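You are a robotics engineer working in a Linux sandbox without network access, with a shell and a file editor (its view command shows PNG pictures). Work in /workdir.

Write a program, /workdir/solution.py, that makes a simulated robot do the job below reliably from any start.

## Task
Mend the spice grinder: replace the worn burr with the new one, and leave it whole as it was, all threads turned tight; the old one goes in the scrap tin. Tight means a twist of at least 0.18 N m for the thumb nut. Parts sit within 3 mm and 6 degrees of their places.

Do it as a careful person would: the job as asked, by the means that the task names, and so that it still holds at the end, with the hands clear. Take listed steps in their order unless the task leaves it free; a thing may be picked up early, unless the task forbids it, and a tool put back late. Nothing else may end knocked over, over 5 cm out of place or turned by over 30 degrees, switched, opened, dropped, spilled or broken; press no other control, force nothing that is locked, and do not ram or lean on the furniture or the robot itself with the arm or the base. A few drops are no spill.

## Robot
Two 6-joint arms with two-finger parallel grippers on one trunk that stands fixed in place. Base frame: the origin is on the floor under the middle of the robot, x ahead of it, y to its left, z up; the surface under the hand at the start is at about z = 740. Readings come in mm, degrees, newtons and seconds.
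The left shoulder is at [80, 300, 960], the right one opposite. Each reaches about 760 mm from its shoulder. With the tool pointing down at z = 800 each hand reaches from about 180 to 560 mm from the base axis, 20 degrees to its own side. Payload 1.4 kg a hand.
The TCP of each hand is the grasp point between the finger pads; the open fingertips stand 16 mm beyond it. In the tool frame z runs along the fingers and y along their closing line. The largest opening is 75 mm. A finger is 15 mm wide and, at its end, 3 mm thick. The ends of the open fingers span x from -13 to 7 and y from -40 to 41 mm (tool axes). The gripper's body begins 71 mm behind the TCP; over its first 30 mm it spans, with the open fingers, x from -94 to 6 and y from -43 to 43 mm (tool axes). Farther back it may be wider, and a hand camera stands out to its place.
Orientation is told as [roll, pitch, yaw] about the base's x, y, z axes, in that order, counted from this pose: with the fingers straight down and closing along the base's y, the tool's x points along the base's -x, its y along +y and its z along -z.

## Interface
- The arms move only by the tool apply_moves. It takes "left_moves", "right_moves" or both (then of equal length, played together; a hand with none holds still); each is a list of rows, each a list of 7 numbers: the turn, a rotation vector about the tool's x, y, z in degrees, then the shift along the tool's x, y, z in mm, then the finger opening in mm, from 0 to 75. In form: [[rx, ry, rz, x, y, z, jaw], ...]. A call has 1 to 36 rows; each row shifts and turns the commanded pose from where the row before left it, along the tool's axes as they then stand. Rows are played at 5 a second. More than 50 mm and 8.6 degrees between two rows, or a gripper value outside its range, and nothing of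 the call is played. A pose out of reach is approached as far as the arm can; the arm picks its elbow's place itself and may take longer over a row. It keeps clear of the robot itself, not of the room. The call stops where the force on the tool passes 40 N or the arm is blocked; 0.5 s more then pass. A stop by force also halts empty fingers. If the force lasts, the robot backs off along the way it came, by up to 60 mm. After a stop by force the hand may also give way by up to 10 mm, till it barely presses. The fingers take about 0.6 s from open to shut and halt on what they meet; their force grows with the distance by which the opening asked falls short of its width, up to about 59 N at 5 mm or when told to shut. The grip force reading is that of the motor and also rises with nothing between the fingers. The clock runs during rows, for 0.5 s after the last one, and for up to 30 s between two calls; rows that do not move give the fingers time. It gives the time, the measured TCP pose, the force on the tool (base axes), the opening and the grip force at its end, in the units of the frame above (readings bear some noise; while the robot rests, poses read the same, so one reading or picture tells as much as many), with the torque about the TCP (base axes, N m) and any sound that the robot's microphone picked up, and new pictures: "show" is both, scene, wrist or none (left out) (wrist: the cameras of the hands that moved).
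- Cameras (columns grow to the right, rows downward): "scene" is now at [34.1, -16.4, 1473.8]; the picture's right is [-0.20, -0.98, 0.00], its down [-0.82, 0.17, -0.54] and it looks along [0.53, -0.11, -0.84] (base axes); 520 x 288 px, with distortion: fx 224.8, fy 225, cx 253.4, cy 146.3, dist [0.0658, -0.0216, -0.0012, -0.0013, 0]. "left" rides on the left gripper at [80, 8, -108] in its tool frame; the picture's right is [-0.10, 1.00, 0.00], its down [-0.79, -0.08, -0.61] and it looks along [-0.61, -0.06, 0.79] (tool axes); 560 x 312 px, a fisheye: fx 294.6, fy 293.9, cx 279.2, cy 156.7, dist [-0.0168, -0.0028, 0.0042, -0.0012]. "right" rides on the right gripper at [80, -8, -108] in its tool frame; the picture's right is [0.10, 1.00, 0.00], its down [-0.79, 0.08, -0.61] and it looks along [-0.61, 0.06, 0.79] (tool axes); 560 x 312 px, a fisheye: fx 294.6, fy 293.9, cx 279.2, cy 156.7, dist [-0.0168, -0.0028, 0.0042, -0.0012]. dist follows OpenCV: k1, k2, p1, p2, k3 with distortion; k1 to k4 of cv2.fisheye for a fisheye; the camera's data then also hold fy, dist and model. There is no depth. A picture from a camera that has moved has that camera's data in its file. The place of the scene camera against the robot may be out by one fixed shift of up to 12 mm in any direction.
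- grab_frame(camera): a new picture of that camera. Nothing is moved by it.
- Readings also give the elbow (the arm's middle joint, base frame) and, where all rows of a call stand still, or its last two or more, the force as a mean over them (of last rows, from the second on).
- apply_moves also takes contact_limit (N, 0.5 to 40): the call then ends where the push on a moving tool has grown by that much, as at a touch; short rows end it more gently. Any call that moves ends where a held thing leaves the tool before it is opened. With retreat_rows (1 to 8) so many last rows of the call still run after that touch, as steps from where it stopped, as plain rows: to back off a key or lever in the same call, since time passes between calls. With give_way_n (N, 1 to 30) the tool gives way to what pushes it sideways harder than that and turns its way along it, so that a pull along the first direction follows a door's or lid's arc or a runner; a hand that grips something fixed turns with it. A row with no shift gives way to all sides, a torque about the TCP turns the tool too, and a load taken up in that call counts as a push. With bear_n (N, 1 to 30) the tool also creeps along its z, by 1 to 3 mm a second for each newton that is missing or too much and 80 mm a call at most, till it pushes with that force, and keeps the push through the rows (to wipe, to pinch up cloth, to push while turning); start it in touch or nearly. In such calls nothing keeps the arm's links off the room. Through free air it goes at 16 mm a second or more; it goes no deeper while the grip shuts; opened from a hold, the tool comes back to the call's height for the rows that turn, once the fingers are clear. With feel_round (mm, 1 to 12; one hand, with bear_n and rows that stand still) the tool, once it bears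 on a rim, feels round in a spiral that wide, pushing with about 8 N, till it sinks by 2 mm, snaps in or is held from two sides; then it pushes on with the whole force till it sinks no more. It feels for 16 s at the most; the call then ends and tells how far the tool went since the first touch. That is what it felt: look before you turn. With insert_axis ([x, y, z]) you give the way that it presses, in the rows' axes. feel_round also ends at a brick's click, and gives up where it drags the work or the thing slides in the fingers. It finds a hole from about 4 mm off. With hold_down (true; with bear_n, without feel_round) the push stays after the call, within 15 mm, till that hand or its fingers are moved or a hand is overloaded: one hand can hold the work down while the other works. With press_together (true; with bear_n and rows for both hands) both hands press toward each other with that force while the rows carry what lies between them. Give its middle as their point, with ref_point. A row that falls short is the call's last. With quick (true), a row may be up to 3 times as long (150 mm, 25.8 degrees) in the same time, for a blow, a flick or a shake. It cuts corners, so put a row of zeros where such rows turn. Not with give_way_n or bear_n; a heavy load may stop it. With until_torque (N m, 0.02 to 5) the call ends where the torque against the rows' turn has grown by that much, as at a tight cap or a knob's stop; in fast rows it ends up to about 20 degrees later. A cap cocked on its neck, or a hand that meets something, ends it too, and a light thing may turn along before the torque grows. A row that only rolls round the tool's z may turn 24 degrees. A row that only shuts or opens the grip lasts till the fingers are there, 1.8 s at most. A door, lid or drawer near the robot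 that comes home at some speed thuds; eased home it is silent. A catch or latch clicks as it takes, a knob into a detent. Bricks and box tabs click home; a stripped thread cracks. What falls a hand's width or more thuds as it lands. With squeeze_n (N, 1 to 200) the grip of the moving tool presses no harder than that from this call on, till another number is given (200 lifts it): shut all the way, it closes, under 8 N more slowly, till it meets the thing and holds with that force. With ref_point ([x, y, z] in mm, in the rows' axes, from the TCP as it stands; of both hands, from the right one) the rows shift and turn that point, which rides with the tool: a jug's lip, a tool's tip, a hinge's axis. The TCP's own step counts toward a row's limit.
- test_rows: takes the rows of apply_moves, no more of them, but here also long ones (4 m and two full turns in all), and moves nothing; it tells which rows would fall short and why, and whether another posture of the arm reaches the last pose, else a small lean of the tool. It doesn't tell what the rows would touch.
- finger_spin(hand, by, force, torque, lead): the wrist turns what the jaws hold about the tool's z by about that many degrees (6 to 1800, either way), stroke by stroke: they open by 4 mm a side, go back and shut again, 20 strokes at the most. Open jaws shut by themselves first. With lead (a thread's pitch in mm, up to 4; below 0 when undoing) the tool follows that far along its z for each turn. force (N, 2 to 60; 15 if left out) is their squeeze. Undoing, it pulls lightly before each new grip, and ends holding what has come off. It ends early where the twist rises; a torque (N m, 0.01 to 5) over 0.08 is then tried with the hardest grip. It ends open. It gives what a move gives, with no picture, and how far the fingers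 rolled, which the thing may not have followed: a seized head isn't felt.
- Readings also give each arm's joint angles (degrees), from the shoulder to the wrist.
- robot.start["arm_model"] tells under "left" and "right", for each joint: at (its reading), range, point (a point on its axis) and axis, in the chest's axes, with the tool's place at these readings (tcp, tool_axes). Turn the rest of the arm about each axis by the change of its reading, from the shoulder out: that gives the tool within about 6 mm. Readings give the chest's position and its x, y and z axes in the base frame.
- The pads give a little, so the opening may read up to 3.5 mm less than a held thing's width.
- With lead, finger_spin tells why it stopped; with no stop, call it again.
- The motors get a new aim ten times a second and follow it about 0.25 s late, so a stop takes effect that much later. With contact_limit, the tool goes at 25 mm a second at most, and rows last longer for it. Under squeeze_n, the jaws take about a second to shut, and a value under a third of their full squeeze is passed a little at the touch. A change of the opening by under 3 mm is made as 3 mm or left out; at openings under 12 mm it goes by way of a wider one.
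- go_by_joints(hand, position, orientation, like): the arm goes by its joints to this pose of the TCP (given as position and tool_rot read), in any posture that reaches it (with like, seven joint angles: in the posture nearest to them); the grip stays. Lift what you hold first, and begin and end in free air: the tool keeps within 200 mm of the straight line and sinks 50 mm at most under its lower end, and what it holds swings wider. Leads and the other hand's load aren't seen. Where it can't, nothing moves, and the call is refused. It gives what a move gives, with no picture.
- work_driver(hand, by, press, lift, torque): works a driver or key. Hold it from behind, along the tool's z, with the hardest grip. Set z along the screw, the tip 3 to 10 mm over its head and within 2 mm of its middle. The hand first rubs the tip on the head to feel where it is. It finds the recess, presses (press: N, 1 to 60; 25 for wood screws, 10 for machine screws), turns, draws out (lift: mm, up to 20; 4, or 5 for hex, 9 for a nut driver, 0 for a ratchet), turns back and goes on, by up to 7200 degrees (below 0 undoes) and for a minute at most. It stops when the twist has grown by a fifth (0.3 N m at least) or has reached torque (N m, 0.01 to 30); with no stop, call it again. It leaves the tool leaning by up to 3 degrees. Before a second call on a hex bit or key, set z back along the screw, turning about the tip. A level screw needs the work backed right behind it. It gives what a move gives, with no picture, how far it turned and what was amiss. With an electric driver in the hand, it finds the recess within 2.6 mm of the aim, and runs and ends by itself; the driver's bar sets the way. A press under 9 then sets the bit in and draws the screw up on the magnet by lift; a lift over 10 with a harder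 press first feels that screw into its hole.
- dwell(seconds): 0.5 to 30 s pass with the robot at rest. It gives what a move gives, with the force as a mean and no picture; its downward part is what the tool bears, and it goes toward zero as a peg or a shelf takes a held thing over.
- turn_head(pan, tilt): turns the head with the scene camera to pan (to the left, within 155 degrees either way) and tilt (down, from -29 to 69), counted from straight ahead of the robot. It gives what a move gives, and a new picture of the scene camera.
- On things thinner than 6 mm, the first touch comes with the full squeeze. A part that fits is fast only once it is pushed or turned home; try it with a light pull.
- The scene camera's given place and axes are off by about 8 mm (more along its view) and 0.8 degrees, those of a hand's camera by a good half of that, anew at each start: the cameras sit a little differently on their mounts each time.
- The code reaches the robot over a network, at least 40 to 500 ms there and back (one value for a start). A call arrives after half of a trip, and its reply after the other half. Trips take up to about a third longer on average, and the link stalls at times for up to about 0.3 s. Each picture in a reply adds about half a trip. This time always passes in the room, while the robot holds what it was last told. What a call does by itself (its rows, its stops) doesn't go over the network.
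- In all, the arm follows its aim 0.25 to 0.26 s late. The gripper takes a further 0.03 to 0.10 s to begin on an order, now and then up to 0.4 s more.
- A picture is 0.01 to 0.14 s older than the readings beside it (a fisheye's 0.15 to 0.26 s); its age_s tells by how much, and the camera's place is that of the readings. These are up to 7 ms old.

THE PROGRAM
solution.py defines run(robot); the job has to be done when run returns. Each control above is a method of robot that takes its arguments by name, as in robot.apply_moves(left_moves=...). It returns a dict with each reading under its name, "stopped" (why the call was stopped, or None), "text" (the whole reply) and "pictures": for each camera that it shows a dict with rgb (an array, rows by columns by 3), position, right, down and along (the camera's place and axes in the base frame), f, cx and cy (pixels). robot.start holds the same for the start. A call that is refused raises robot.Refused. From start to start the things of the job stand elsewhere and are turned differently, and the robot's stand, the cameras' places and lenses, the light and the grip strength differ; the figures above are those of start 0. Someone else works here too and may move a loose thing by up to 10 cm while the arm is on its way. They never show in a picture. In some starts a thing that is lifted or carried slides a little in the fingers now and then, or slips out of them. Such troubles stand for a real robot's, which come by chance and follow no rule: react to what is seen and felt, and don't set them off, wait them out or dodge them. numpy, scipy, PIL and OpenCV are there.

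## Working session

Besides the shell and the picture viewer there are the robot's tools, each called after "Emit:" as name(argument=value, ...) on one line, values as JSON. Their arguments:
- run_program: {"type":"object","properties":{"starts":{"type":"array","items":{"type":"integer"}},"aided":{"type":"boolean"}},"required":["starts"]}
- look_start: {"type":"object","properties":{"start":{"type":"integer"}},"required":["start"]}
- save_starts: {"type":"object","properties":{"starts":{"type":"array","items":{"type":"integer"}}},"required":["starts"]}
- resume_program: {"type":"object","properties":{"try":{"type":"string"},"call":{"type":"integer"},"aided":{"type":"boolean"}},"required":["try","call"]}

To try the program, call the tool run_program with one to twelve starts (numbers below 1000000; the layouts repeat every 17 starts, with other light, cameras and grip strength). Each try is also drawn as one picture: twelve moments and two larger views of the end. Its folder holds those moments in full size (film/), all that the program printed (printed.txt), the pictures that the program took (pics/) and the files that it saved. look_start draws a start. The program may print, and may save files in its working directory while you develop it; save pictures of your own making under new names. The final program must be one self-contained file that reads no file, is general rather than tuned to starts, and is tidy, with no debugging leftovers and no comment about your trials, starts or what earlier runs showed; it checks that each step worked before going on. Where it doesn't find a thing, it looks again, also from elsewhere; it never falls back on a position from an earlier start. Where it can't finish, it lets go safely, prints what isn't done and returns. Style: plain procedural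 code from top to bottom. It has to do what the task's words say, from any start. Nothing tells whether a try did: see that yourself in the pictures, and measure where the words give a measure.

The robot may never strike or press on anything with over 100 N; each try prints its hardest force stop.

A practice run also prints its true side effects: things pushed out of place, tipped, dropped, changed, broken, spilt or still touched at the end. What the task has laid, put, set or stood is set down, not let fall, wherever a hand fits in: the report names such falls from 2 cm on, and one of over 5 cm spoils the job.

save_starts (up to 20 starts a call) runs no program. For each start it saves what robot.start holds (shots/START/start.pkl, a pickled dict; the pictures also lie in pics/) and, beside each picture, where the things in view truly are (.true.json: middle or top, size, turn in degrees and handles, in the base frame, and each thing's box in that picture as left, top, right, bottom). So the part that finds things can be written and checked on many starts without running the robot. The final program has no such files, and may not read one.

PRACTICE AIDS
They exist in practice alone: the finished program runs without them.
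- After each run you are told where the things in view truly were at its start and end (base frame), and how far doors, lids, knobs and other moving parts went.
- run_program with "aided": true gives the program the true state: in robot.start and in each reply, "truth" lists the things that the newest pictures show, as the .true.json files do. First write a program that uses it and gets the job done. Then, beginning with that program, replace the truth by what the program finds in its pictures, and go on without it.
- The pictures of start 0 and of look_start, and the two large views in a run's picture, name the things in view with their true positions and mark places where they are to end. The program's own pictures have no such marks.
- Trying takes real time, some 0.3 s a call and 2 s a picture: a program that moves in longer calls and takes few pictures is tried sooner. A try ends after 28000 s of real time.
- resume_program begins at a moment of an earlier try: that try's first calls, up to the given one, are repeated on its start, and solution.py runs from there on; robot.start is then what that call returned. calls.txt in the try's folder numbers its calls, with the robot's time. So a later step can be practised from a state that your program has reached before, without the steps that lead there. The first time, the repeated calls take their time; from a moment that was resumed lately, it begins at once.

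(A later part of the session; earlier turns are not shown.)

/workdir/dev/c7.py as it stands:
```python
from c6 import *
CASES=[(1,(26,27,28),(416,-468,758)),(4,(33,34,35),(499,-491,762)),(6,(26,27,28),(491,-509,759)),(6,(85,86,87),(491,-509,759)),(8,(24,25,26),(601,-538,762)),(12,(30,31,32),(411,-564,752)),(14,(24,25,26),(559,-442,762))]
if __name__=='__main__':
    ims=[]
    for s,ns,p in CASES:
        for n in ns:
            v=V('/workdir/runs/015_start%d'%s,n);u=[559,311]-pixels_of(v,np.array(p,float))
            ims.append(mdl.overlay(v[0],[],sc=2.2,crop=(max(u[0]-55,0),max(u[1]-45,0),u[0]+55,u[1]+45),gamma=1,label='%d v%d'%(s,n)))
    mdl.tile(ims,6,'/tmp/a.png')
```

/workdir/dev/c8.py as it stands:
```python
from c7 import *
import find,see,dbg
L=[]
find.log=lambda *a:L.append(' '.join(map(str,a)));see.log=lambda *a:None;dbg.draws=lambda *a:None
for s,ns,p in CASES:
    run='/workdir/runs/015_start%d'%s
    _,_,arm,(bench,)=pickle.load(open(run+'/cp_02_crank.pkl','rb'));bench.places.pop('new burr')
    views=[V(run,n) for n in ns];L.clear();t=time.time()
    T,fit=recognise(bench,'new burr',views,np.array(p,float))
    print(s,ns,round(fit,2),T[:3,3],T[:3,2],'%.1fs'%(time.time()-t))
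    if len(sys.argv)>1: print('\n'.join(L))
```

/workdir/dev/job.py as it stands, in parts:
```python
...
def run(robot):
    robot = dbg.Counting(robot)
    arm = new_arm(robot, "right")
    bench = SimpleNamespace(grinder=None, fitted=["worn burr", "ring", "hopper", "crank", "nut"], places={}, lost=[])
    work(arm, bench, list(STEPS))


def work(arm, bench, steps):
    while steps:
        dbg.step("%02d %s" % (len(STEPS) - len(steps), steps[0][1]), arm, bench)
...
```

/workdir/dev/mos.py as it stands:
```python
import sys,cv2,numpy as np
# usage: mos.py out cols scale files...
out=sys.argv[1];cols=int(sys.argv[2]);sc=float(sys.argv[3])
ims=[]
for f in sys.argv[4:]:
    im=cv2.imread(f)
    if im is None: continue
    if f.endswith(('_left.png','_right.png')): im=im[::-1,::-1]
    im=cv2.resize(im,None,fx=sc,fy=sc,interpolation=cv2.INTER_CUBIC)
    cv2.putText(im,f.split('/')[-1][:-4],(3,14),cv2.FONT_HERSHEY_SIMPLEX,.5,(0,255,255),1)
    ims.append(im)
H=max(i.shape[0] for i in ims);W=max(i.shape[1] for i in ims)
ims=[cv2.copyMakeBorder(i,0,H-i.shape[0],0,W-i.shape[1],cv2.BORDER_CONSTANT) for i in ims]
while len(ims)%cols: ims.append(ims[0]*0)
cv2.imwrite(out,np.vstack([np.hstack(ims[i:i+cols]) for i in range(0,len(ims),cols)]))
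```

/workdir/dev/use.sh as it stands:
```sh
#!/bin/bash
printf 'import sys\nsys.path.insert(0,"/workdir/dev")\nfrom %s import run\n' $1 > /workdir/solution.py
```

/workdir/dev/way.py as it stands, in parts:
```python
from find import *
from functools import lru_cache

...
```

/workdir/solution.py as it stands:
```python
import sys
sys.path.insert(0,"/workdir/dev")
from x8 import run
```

```bash
cd /workdir/dev && /usr/bin/time -v python3 c8.py 2>&1 | grep -i "maximum res\|percent\|elapsed"; free -m; nproc; df -h /workdir | tail -1; du -sh /workdir/runs; cat > build.py <<'E'
"""Joins the modules into the one-file program."""
import re,sys,ast
ORDER=[('vis','Seeing: camera models, convex solids and fitting their outlines to edges'),('arm','Moving the arm'),('parts','The shapes of the hand and of the things'),
       ('find','Finding things by their colours'),('way','Clear ways for the hand'),('see','Looking at the grinder and its parts'),('hand','Taking parts and setting them down'),('job','The job')]
imports=[];body=[]
for name,title in ORDER:
    lines=[]
    for l in open('/workdir/dev/%s.py'%name).read().split('\n'):
        t=l.strip()
        if re.match(r'(from \S+ )?import ',l):
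            if l.split()[1] not in [n for n,_ in ORDER]+['dbg']: imports.append(l)
        elif not t.startswith(('dbg.','log(','robot = dbg.')): lines.append(l)
    body.append('# %s\n\n%s\n'%((' '+title+' ').center(110,'-'),'\n'.join(lines).strip('\n')))
text='\n\n'.join(body)
text=text.replace('''    work(arm, bench, list(STEPS))


def work(arm, bench, steps):
''','''    steps = list(STEPS)
''')
std=sorted(i for i in imports if i.split()[1] in('types','functools'));other=sorted((i for i in imports if i not in std),key=lambda i:(i.startswith('from'),i))
head=open('/workdir/dev/head.txt').read()
text=head+'\n'+'\n'.join(std)+'\n\n'+'\n'.join(other)+'\n\n'+text
ast.parse(text);assert 'dbg' not in text and ' log(' not in text
open(sys.argv[1] if len(sys.argv)>1 else '/workdir/solution.py','w').write(text)
print(len(text.split('\n')),'lines')
E
cat > head.txt <<'E'
"""Mends the spice grinder with the right hand: takes it apart, swaps the burr and puts it together again.

All places come from the hand's camera, by fitting the known shapes of the things to the edges in its pictures.
Poses are 4 x 4 matrices in the base frame, in mm; angles are in degrees. "arm" holds what is known about the arm
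and its load, "bench" what is known about the things on the table.
"""
E
python3 build.py /tmp/final.py && python3 -m pyflakes /tmp/final.py 2>&1 | head; python3 -c "
import sys; sys.path.insert(0,'/tmp'); import final"; ./use.sh job
```

```text
               total        used        free      shared  buff/cache   available
Mem:            3984         357        3411          13         450        3627
Swap:              0           0           0
2
/dev/vda        252G  3.9G   78G   5% /
2.5G	/workdir/runs
1616 lines
python3.13: No module named pyflakes
```

Emit:
run_program(starts=[19,20,22,24,26,27,28,30,32,33], aided=true)

```text
start 19: the program ran to its end; ended at 1953 s after 1083 calls; force stops 0; side effects: none; picture: runs/017_start19/film.png
truly, at the start (base frame, mm): spice grinder base middle [537.0, -260.0, 828.0], turned -121.0 degrees; new burr middle [534.0, -492.0, 762.0], turned 124.0 degrees; grinding ring middle [542.0, -263.0, 827.0], turned -121.0 degrees; brass hopper middle [542.0, -263.0, 855.0], turned -121.0 degrees; grinder crank middle [524.0, -292.0, 910.0], turned -121.0 degrees; thumb nut middle [542.0, -263.0, 914.0], turned -121.0 degrees; scrap tin top [569.0, 90.0, 744.0], turned -85.0 degrees; scrap tin middle [569.0, 90.0, 754.0], turned -85.0 degrees; spares board middle [521.0, -528.0, 745.0], turned -55.0 degrees
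truly, at the end (base frame, mm): spice grinder base middle [536.0, -260.0, 828.0], turned -122.0 degrees; new burr middle [541.0, -263.0, 824.0], turned 150.0 degrees; grinding ring middle [542.0, -263.0, 827.0], turned -122.0 degrees; brass hopper middle [541.0, -263.0, 855.0], turned -113.0 degrees; grinder crank middle [522.0, -292.0, 910.0], turned -124.0 degrees; thumb nut middle [541.0, -264.0, 914.0], turned -80.0 degrees; worn burr middle [575.0, 95.0, 756.0], turned -88.0 degrees; scrap tin top [569.0, 90.0, 744.0], turned -85.0 degrees; scrap tin middle [569.0, 90.0, 754.0], turned -85.0 degrees; spares board middle [521.0, -528.0, 745.0], turned -55.0 degrees
nut: the nut does not turn tight
The grinder is mended.

start 20: the program ran to its end; ended at 891 s after 373 calls; force stops 0; side effects: none; picture: runs/017_start20/film.png
truly, at the start (base frame, mm): spice grinder base middle [522.0, -191.0, 828.0], turned -111.0 degrees; new burr middle [570.0, -520.0, 758.0], turned 38.0 degrees; grinding ring middle [528.0, -193.0, 827.0], turned -111.0 degrees; brass hopper middle [528.0, -193.0, 855.0], turned -111.0 degrees; grinder crank middle [516.0, -225.0, 910.0], turned -111.0 degrees; thumb nut middle [528.0, -193.0, 914.0], turned -111.0 degrees; scrap tin top [572.0, 143.0, 744.0], turned -81.0 degrees; spares board middle [507.0, -487.0, 745.0], turned -93.0 degrees; scrap tin middle [572.0, 143.0, 754.0], turned -81.0 degrees
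truly, at the end (base frame, mm): spice grinder base middle [522.0, -191.0, 828.0], turned -111.0 degrees; new burr middle [570.0, -520.0, 758.0], turned 38.0 degrees; grinding ring middle [528.0, -193.0, 827.0], turned -111.0 degrees; brass hopper middle [528.0, -193.0, 855.0], turned -111.0 degrees; grinder crank middle [516.0, -225.0, 910.0], turned -111.0 degrees; thumb nut middle [528.0, -193.0, 914.0], turned -111.0 degrees; scrap tin top [572.0, 143.0, 744.0], turned -81.0 degrees; scrap tin middle [572.0, 143.0, 754.0], turned -81.0 degrees; spares board middle [507.0, -487.0, 745.0], turned -93.0 degrees
nut: not to be found: board
nut: not to be found: board
nut: not to be found: board
nut: not to be found: board
nut: not to be found: board
nut: not to be found: board
nut: not to be found: board
Not done: unscrew the nut; take off the crank; take off the hopper; take off the ring; put the worn burr in the tin; fit the new burr; fit the ring; fit the hopper; fit the crank; turn the nut tight; set the crank straight

start 22: the program ran to its end; ended at 1310 s after 625 calls; force stops 0; side effects: none; picture: runs/017_start22/film.png
truly, at the start (base frame, mm): spice grinder base middle [474.0, -164.0, 828.0], turned -109.0 degrees; new burr middle [449.0, -442.0, 762.0], turned 66.0 degrees; grinding ring middle [480.0, -166.0, 827.0], turned -109.0 degrees; brass hopper middle [480.0, -166.0, 855.0], turned -109.0 degrees; grinder crank middle [468.0, -198.0, 910.0], turned -109.0 degrees; thumb nut middle [480.0, -166.0, 914.0], turned -109.0 degrees; worn burr middle [480.0, -166.0, 824.0], turned -109.0 degrees; scrap tin top [565.0, 187.0, 744.0], turned -110.0 degrees; spares board middle [467.0, -397.0, 745.0], turned -117.0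 degrees; scrap tin middle [565.0, 187.0, 754.0], turned -110.0 degrees; spice grinder leaflet middle [726.0, -134.0, 873.0], turned -99.0 degrees
truly, at the end (base frame, mm): spice grinder base middle [471.0, -165.0, 828.0], turned -109.0 degrees; new burr middle [477.0, -167.0, 824.0], turned 105.0 degrees; grinding ring middle [478.0, -167.0, 827.0], turned -108.0 degrees; brass hopper middle [477.0, -167.0, 855.0], turned -95.0 degrees; grinder crank middle [464.0, -199.0, 910.0], turned -112.0 degrees; thumb nut middle [477.0, -167.0, 914.0], turned -54.0 degrees; worn burr middle [571.0, 196.0, 756.0], turned -66.0 degrees; scrap tin top [565.0, 187.0, 744.0], turned -110.0 degrees; scrap tin middle [565.0, 187.0, 754.0], turned -110.0 degrees; spares board middle [467.0, -397.0, 745.0], turned -117.0 degrees; spice grinder leaflet middle [726.0, -134.0, 873.0], turned -99.0 degrees
The grinder is mended.

start 24: the program ran to its end; ended at 1485 s after 730 calls; force stops 0; side effects: none; picture: runs/017_start24/film.png
truly, at the start (base frame, mm): spice grinder base middle [513.0, -196.0, 828.0], turned -84.0 degrees; new burr middle [515.0, -443.0, 758.0], turned -38.0 degrees; grinding ring middle [519.0, -196.0, 827.0], turned -84.0 degrees; brass hopper middle [519.0, -196.0, 855.0], turned -84.0 degrees; grinder crank middle [522.0, -230.0, 910.0], turned -84.0 degrees; thumb nut middle [519.0, -196.0, 914.0], turned -84.0 degrees; scrap tin top [512.0, 74.0, 744.0], turned -96.0 degrees; spares board middle [450.0, -460.0, 745.0], turned -90.0 degrees; scrap tin middle [512.0, 74.0, 754.0], turned -96.0 degrees; spice grinder leaflet middle [748.0, -83.0, 873.0], turned -95.0 degrees
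truly, at the end (base frame, mm): spice grinder base middle [511.0, -197.0, 828.0], turned -84.0 degrees; new burr middle [518.0, -195.0, 824.0], turned -32.0 degrees; grinding ring middle [518.0, -195.0, 827.0], turned -84.0 degrees; brass hopper middle [518.0, -195.0, 855.0], turned -84.0 degrees; grinder crank middle [519.0, -230.0, 910.0], turned -87.0 degrees; thumb nut middle [517.0, -196.0, 914.0], turned -117.0 degrees; worn burr middle [519.0, 78.0, 756.0], turned -63.0 degrees; scrap tin top [512.0, 74.0, 744.0], turned -96.0 degrees; scrap tin middle [512.0, 74.0, 754.0], turned -96.0 degrees; spares board middle [450.0, -460.0, 745.0], turned -90.0 degrees
nut: not to be found: board
The grinder is mended.

start 26: the program ran to its end; ended at 1272 s after 671 calls; force stops 0; side effects: none; picture: runs/017_start26/film.png
truly, at the start (base frame, mm): spice grinder base middle [478.0, -159.0, 828.0], turned -73.0 degrees; new burr middle [424.0, -426.0, 762.0], turned 46.0 degrees; grinding ring middle [484.0, -157.0, 827.0], turned -73.0 degrees; brass hopper middle [484.0, -157.0, 855.0], turned -73.0 degrees; grinder crank middle [494.0, -190.0, 910.0], turned -73.0 degrees; thumb nut middle [484.0, -157.0, 914.0], turned -73.0 degrees; scrap tin top [531.0, 204.0, 744.0], turned -83.0 degrees; spares board middle [471.0, -379.0, 745.0], turned -82.0 degrees; scrap tin middle [531.0, 204.0, 754.0], turned -83.0 degrees
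truly, at the end (base frame, mm): spice grinder base middle [478.0, -159.0, 828.0], turned -73.0 degrees; new burr middle [484.0, -158.0, 824.0], turned 84.0 degrees; grinding ring middle [485.0, -158.0, 827.0], turned -71.0 degrees; brass hopper middle [484.0, -157.0, 855.0], turned -75.0 degrees; grinder crank middle [495.0, -190.0, 910.0], turned -71.0 degrees; thumb nut middle [484.0, -157.0, 914.0], turned -54.0 degrees; worn burr middle [538.0, 212.0, 756.0], turned -48.0 degrees; scrap tin top [530.0, 203.0, 744.0], turned -83.0 degrees; scrap tin middle [530.0, 203.0, 754.0], turned -83.0 degrees; spares board middle [471.0, -379.0, 745.0], turned -82.0 degrees
worn burr: the arm was stopped (stopped in row 7 (right hand): the held thing left the tool; the commanded pose is now the measured one)
hopper: the arm was stopped (stopped in row 8 (right hand): the held thing left the tool; the commanded pose is now the measured one)
The grinder is mended.

start 27: the program ran to its end; ended at 1106 s after 361 calls; force stops 0; side effects: none; picture: runs/017_start27/film.png
truly, at the start (base frame, mm): spice grinder base middle [434.0, -206.0, 828.0], turned -142.0 degrees; new burr middle [550.0, -437.0, 762.0], turned 15.0 degrees; grinding ring middle [438.0, -210.0, 827.0], turned -142.0 degrees; brass hopper middle [438.0, -210.0, 855.0], turned -142.0 degrees; grinder crank middle [411.0, -232.0, 910.0], turned -142.0 degrees; thumb nut middle [438.0, -210.0, 914.0], turned -142.0 degrees; worn burr middle [438.0, -210.0, 824.0], turned -142.0 degrees; scrap tin top [576.0, 85.0, 744.0], turned -97.0 degrees; spares board middle [506.0, -463.0, 745.0], turned -89.0 degrees; scrap tin middle [576.0, 85.0, 754.0], turned -97.0 degrees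; spice grinder leaflet middle [791.0, -68.0, 873.0], turned -102.0 degrees
truly, at the end (base frame, mm): spice grinder base middle [434.0, -206.0, 828.0], turned -142.0 degrees; new burr middle [550.0, -437.0, 762.0], turned 15.0 degrees; grinding ring middle [438.0, -210.0, 827.0], turned -142.0 degrees; brass hopper middle [438.0, -210.0, 855.0], turned -142.0 degrees; grinder crank middle [411.0, -232.0, 910.0], turned -142.0 degrees; thumb nut middle [438.0, -210.0, 914.0], turned -142.0 degrees; worn burr middle [438.0, -210.0, 824.0], turned -142.0 degrees; scrap tin top [576.0, 85.0, 744.0], turned -97.0 degrees; scrap tin middle [576.0, 85.0, 754.0], turned -97.0 degrees; spares board middle [506.0, -463.0, 745.0], turned -89.0 degrees
nut: not to be found: new burr
nut: not to be found: new burr
nut: not to be found: new burr
nut: not to be found: new burr
nut: not to be found: new burr
nut: not to be found: new burr
nut: not to be found: new burr
Not done: unscrew the nut; take off the crank; take off the hopper; take off the ring; put the worn burr in the tin; fit the new burr; fit the ring; fit the hopper; fit the crank; turn the nut tight; set the crank straight

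start 28: the program ran to its end; ended at 1132 s after 597 calls; force stops 0; side effects: none; picture: runs/017_start28/film.png
truly, at the start (base frame, mm): spice grinder base middle [450.0, -164.0, 828.0], turned -66.0 degrees; new burr middle [494.0, -405.0, 762.0], turned 71.0 degrees; grinding ring middle [456.0, -162.0, 827.0], turned -66.0 degrees; brass hopper middle [456.0, -162.0, 855.0], turned -66.0 degrees; grinder crank middle [470.0, -193.0, 910.0], turned -66.0 degrees; thumb nut middle [456.0, -162.0, 914.0], turned -66.0 degrees; scrap tin top [532.0, 154.0, 744.0], turned -89.0 degrees; spares board middle [450.0, -410.0, 745.0], turned -90.0 degrees; scrap tin middle [532.0, 154.0, 754.0], turned -89.0 degrees; spice grinder leaflet middle [746.0, -96.0, 873.0], turned -80.0 degrees
truly, at the end (base frame, mm): spice grinder base middle [450.0, -164.0, 828.0], turned -66.0 degrees; new burr middle [457.0, -162.0, 824.0], turned 104.0 degrees; grinding ring middle [457.0, -162.0, 827.0], turned -65.0 degrees; brass hopper middle [456.0, -161.0, 855.0], turned -67.0 degrees; grinder crank middle [469.0, -193.0, 910.0], turned -67.0 degrees; thumb nut middle [456.0, -162.0, 914.0], turned -111.0 degrees; worn burr middle [537.0, 157.0, 756.0], turned -43.0 degrees; scrap tin top [532.0, 154.0, 744.0], turned -89.0 degrees; scrap tin middle [532.0, 154.0, 754.0], turned -89.0 degrees; spares board middle [450.0, -410.0, 745.0], turned -90.0 degrees
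The grinder is mended.

start 30: the program ran to its end; ended at 1426 s after 810 calls; force stops 0; side effects: none; picture: runs/017_start30/film.png
truly, at the start (base frame, mm): spice grinder base middle [488.0, -109.0, 828.0], turned -121.0 degrees; new burr middle [514.0, -342.0, 762.0], turned 115.0 degrees; grinding ring middle [493.0, -112.0, 827.0], turned -121.0 degrees; brass hopper middle [493.0, -112.0, 855.0], turned -121.0 degrees; grinder crank middle [476.0, -142.0, 910.0], turned -121.0 degrees; thumb nut middle [493.0, -112.0, 914.0], turned -121.0 degrees; scrap tin top [549.0, 186.0, 744.0], turned -92.0 degrees; spares board middle [473.0, -375.0, 745.0], turned -58.0 degrees; scrap tin middle [549.0, 186.0, 754.0], turned -92.0 degrees; spice grinder leaflet middle [730.0, -20.0, 873.0], turned -93.0 degrees
truly, at the end (base frame, mm): spice grinder base middle [445.0, -130.0, 828.0], turned -119.0 degrees; new burr middle [450.0, -133.0, 824.0], turned 148.0 degrees; grinding ring middle [450.0, -133.0, 827.0], turned -123.0 degrees; brass hopper middle [450.0, -133.0, 855.0], turned -121.0 degrees; grinder crank middle [432.0, -162.0, 910.0], turned -121.0 degrees; thumb nut middle [450.0, -133.0, 914.0], turned -146.0 degrees; worn burr middle [552.0, 193.0, 756.0], turned -98.0 degrees; scrap tin top [549.0, 186.0, 744.0], turned -92.0 degrees; scrap tin middle [549.0, 186.0, 754.0], turned -92.0 degrees; spares board middle [473.0, -375.0, 745.0], turned -58.0 degrees
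nut: the arm was stopped (None)
nut: the nut is not down in its seat
nut: the nut does not come up
nut: the arm was stopped (stopped in row 3 (right hand): the held thing left the tool; the commanded pose is now the measured one)
nut: the nut does not come up
nut: the grinder is not where it was
nut: the arm was stopped (stopped in row 7 (right hand): the held thing left the tool; the commanded pose is now the measured one)
The grinder is mended.

start 32: the program ran to its end; ended at 1145 s after 669 calls; force stops 0; side effects: none; picture: runs/017_start32/film.png
truly, at the start (base frame, mm): spice grinder base middle [522.0, -272.0, 828.0], turned -91.0 degrees; new burr middle [506.0, -516.0, 762.0], turned 64.0 degrees; grinding ring middle [528.0, -272.0, 827.0], turned -91.0 degrees; brass hopper middle [528.0, -272.0, 855.0], turned -91.0 degrees; grinder crank middle [527.0, -307.0, 910.0], turned -91.0 degrees; thumb nut middle [528.0, -272.0, 914.0], turned -91.0 degrees; scrap tin top [588.0, 76.0, 744.0], turned -106.0 degrees; scrap tin middle [588.0, 76.0, 754.0], turned -106.0 degrees; spares board middle [533.0, -476.0, 745.0], turned -90.0 degrees
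truly, at the end (base frame, mm): spice grinder base middle [522.0, -272.0, 828.0], turned -91.0 degrees; new burr middle [528.0, -273.0, 824.0], turned 94.0 degrees; grinding ring middle [529.0, -272.0, 827.0], turned -91.0 degrees; brass hopper middle [528.0, -272.0, 855.0], turned -91.0 degrees; grinder crank middle [526.0, -307.0, 910.0], turned -92.0 degrees; thumb nut middle [528.0, -272.0, 914.0], turned -152.0 degrees; worn burr middle [596.0, 78.0, 756.0], turned -64.0 degrees; scrap tin top [588.0, 76.0, 744.0], turned -106.0 degrees; scrap tin middle [588.0, 76.0, 754.0], turned -106.0 degrees; spares board middle [533.0, -476.0, 745.0], turned -90.0 degrees
The grinder is mended.

start 33: the program ran to its end; ended at 1164 s after 643 calls; force stops 0; side effects: none; picture: runs/017_start33/film.png
truly, at the start (base frame, mm): spice grinder base middle [479.0, -189.0, 828.0], turned -127.0 degrees; new burr middle [583.0, -660.0, 762.0], turned 162.0 degrees; grinding ring middle [484.0, -193.0, 827.0], turned -127.0 degrees; brass hopper middle [484.0, -193.0, 855.0], turned -127.0 degrees; grinder crank middle [463.0, -220.0, 910.0], turned -127.0 degrees; thumb nut middle [484.0, -193.0, 914.0], turned -127.0 degrees; worn burr middle [484.0, -193.0, 824.0], turned -127.0 degrees; scrap tin top [670.0, 12.0, 744.0], turned -89.0 degrees; scrap tin middle [670.0, 12.0, 754.0], turned -89.0 degrees; spares board middle [574.0, -627.0, 745.0], turned -81.0 degrees
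truly, at the end (base frame, mm): spice grinder base middle [478.0, -189.0, 828.0], turned -126.0 degrees; new burr middle [484.0, -192.0, 824.0], turned -150.0 degrees; grinding ring middle [484.0, -192.0, 827.0], turned -127.0 degrees; brass hopper middle [484.0, -193.0, 855.0], turned -127.0 degrees; grinder crank middle [462.0, -219.0, 910.0], turned -129.0 degrees; thumb nut middle [483.0, -193.0, 914.0], turned -35.0 degrees; worn burr middle [677.0, 18.0, 756.0], turned -112.0 degrees; scrap tin top [670.0, 12.0, 744.0], turned -89.0 degrees; scrap tin middle [670.0, 12.0, 754.0], turned -89.0 degrees
The grinder is mended.
```

```bash
cd /workdir/runs
grep "recognise" 017_start20/log.txt | head -12 | cut -c1-150; grep "recognise" 017_start27/log.txt | head -14 | cut -c1-150;  grep "recognise" 017_start24/log.txt | head -16 | cut -c1-150; for s in 19 22 26 28 30 32 33; do echo $s $(grep "recognise" 017_start$s/log.txt | awk '{printf "%s %s; ", $2=="new"?"burr":$2, $2=="new"||$2=="worn"?$4:$3}'); done
```

```text
  recognise grinder 0.3 [ 507.03 -197.54  738.31] [-0.01 -0.03  1.  ] 64
  recognise grinder 0.85 [ 542.63 -205.68  744.1 ] [-0.03  0.    1.  ] -115
  recognise grinder 0.82 [ 533.63 -201.78  742.72] [-0.02 -0.02  1.  ] -115
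  recognise tin 0.77 [568.56 153.79 735.42] [-0.02  0.02  1.  ] -260
  recognise tin 0.75 [579.3  159.1  743.67] [-0.   -0.02  1.  ] -259
  recognise board 0.32 [ 338.36 -781.56  740.3 ] [-0.01  0.01  1.  ] 2
  recognise board 0.1 [ 325.35 -783.9   740.11] [0.04 0.09 1.  ] 90
  recognise new burr 0.64 [ 560.63 -513.91  747.26] [ 0.46 -0.09  0.88] -13
  recognise new burr 0.78 [ 566.12 -519.56  747.4 ] [ 0.46 -0.01  0.89] -2
  recognise board 0.36 [ 292.79 -785.26  738.99] [0.01 0.05 1.  ] 1
  recognise board 0.05 [ 297.06 -809.07  739.73] [-0.06 -0.04  1.  ] -267
  recognise board 0.28 [ 537.92 -774.87  738.44] [-0.    0.01  1.  ] -268
  recognise grinder 0.83 [ 441.99 -222.66  734.54] [-0.    0.03  1.  ] -144
  recognise grinder 0.8 [ 442.71 -216.74  738.52] [-0.02  0.02  1.  ] -143
  recognise grinder 0.78 [ 439.1  -212.88  740.32] [-0.01  0.    1.  ] -143
  recognise tin 0.72 [573.81  93.03 734.73] [0.   0.03 1.  ] 81
  recognise tin 0.62 [585.11  95.17 742.24] [-0.01 -0.03  1.  ] 88
  recognise board 0.63 [ 508.65 -464.28  737.22] [ 0.04 -0.03  1.  ] -270
  recognise board 0.66 [ 509.72 -465.25  738.47] [0.01 0.01 1.  ] -269
  recognise new burr 0.53 [ 472.72 -445.22  757.4 ] [-0.87  0.02 -0.5 ] -181
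  recognise new burr 0.26 [ 466.95 -442.18  760.55] [-0.85  0.12 -0.51] -188
  recognise new burr 0.46 [ 470.5  -475.82  759.24] [-0.84 -0.08 -0.54] -175
  recognise new burr 0.29 [ 471.43 -444.6   760.93] [-0.86  0.01 -0.51] -181
  recognise new burr 0.48 [ 469.91 -444.48  767.72] [-0.9   0.02 -0.44] -182
  recognise new burr 0.29 [ 468.34 -443.83  760.34] [-0.85  0.06 -0.53] -184
  recognise new burr 0.46 [ 471.9  -478.19  758.46] [-0.89  0.06 -0.46] -184
  recognise grinder 0.8 [ 510.73 -180.28  736.05] [0.01 0.02 1.  ] -81
  recognise grinder 0.79 [ 509.53 -183.3   733.87] [ 0.02 -0.02  1.  ] -82
  recognise grinder 0.32 [ 479.55 -187.13  737.6 ] [-0.03 -0.03  1.  ] -93
  recognise tin 0.69 [513.27  79.16 735.14] [-0.04  0.03  1.  ] 78
  recognise tin 0.72 [517.35  79.52 740.61] [ 0.   -0.02  1.  ] 85
  recognise board 0.36 [ 316.4  -788.23  740.32] [0.01 0.04 1.  ] 0
  recognise board 0.1 [ 286.23 -789.4   743.38] [-0.01  0.    1.  ] 1
  recognise new burr 0.72 [ 508.3  -445.27  745.55] [ 0.46 -0.04  0.89] -9
  recognise new burr 0.78 [ 509.7  -446.8   749.38] [ 0.46 -0.    0.89] 3
  recognise board 0.37 [ 274.93 -788.59  738.55] [0.01 0.05 1.  ] 0
  recognise board 0.06 [ 277.49 -807.18  742.55] [-0.05  0.    1.  ] -270
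  recognise board 0.28 [ 321.56 -787.25  738.8 ] [ 0.   -0.02  1.  ] 0
  recognise board 0.09 [ 306.05 -784.24  743.54] [ 0.05 -0.01  1.  ] 90
  recognise board 0.38 [ 318.   -790.63  738.94] [0.01 0.07 1.  ] -1
  recognise board 0.06 [ 288.2  -789.52  738.22] [-0.03  0.03  1.  ] 0
  recognise board 0.38 [ 276.74 -785.09  739.21] [-0.  0.  1.] 0
19 grinder 0.37; grinder 0.77; grinder 0.77; tin 0.69; tin 0.68; board 0.61; board 0.65; burr 0.64; burr 0.69; worn 0.46;
22 grinder 0.79; grinder 0.79; grinder 0.42; tin 0.74; tin 0.68; board 0.66; board 0.67; burr 0.74; burr 0.75; worn 0.46;
26 grinder 0.78; grinder 0.8; grinder 0.37; tin 0.73; tin 0.57; board 0.68; board 0.64; burr 0.72; burr 0.77; worn 0.52; worn 0.71; worn 0.57; hopper 0.65; hopper 0.61;
28 grinder 0.82; grinder 0.8; grinder 0.8; tin 0.67; tin 0.73; board 0.65; board 0.6; burr 0.68; burr 0.72; worn 0.57;
30 grinder 0.74; grinder 0.74; grinder 0.79; tin 0.67; tin 0.7; tin 0.73; board 0.67; board 0.59; burr 0.67; burr 0.76; worn 0.58; nut 0.71; nut 0.79; grinder 0.7; grinder 0.75; grinder 0.74; nut 0.69; nut 0.76;
32 grinder 0.73; grinder 0.77; grinder 0.76; tin 0.72; tin 0.71; board 0.62; board 0.57; burr 0.67; burr 0.68; worn 0.42;
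33 grinder 0.82; grinder 0.83; grinder 0.84; tin 0.72; tin 0.71; board 0.64; board 0.67; burr 0.78; burr 0.73; worn 0.55;
```

```bash
cd /workdir/runs && python3 - <<'E'
import glob,cv2,numpy as np
E
ls 017_start20/o0[0-2]*.jpg | head -30 | tr '\n' ' '; grep -c survey 017_start20/log.txt; grep -c survey 017_start27/log.txt; python3 ../dev/mos.py /tmp/a.png 3 0.85 017_start20/v0{16,17,18,19}_right.png 017_start24/v0{18,19}_right.png 017_start27/v0{17,18,19}_right.png
```

```text
017_start20/o001.jpg 017_start20/o002.jpg 017_start20/o003.jpg 017_start20/o004.jpg 017_start20/o005.jpg 017_start20/o006.jpg 017_start20/o007.jpg 017_start20/o008.jpg 017_start20/o009.jpg 017_start20/o010.jpg 017_start20/o011.jpg 017_start20/o012.jpg 017_start20/o013.jpg 017_start20/o014.jpg 017_start20/o015.jpg 017_start20/o016.jpg 017_start20/o017.jpg 017_start20/o018.jpg 017_start20/o019.jpg 017_start20/o020.jpg 017_start20/o021.jpg 017_start20/o022.jpg 017_start20/o023.jpg 017_start20/o024.jpg 017_start20/o025.jpg 017_start20/o026.jpg 017_start20/o027.jpg 017_start20/o028.jpg 017_start20/o029.jpg 9
8
```

View /tmp/a.png

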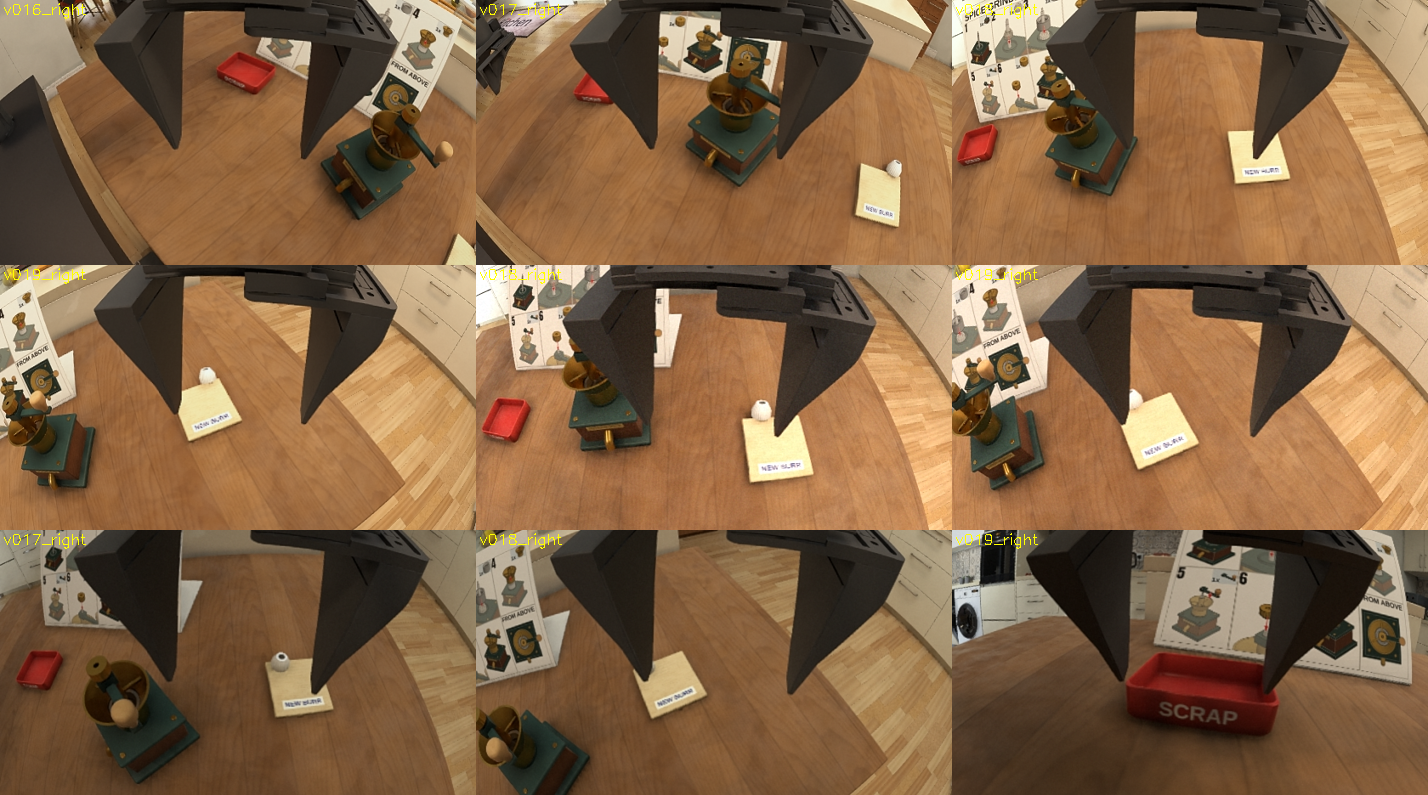

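```bash
cd /workdir; wc -l dev/*.py | tail -50
```

```text
    26 dev/build.py
    53 dev/c1.py
    23 dev/c2.py
    27 dev/c3.py
    14 dev/c4.py
    25 dev/c5.py
    15 dev/c6.py
     9 dev/c7.py
    11 dev/c8.py
    19 dev/crop.py
    77 dev/dbg.py
    79 dev/dry.py
    18 dev/e1.py
    26 dev/e2.py
    13 dev/e3.py
     8 dev/e4.py
    23 dev/f1.py
    31 dev/f2.py
   129 dev/find.py
    19 dev/fing0.py
    62 dev/fing1.py
     9 dev/fing2.py
    50 dev/fing3.py
    14 dev/g1.py
    22 dev/g2.py
     7 dev/g3.py
     9 dev/g4.py
    18 dev/g5.py
   218 dev/hand.py
   344 dev/job.py
    60 dev/lib0.py
    26 dev/lib1.py
    62 dev/mdl.py
    15 dev/mos.py
   107 dev/parts.py
    22 dev/r1.py
   253 dev/see.py
    11 dev/t1.py
    23 dev/t2.py
   289 dev/vis.py
   123 dev/way.py
    22 dev/x1.py
    23 dev/x2.py
    38 dev/x3.py
    23 dev/x4.py
    41 dev/x5.py
    32 dev/x6.py
    59 dev/x7.py
    40 dev/x8.py
  2884 total
```

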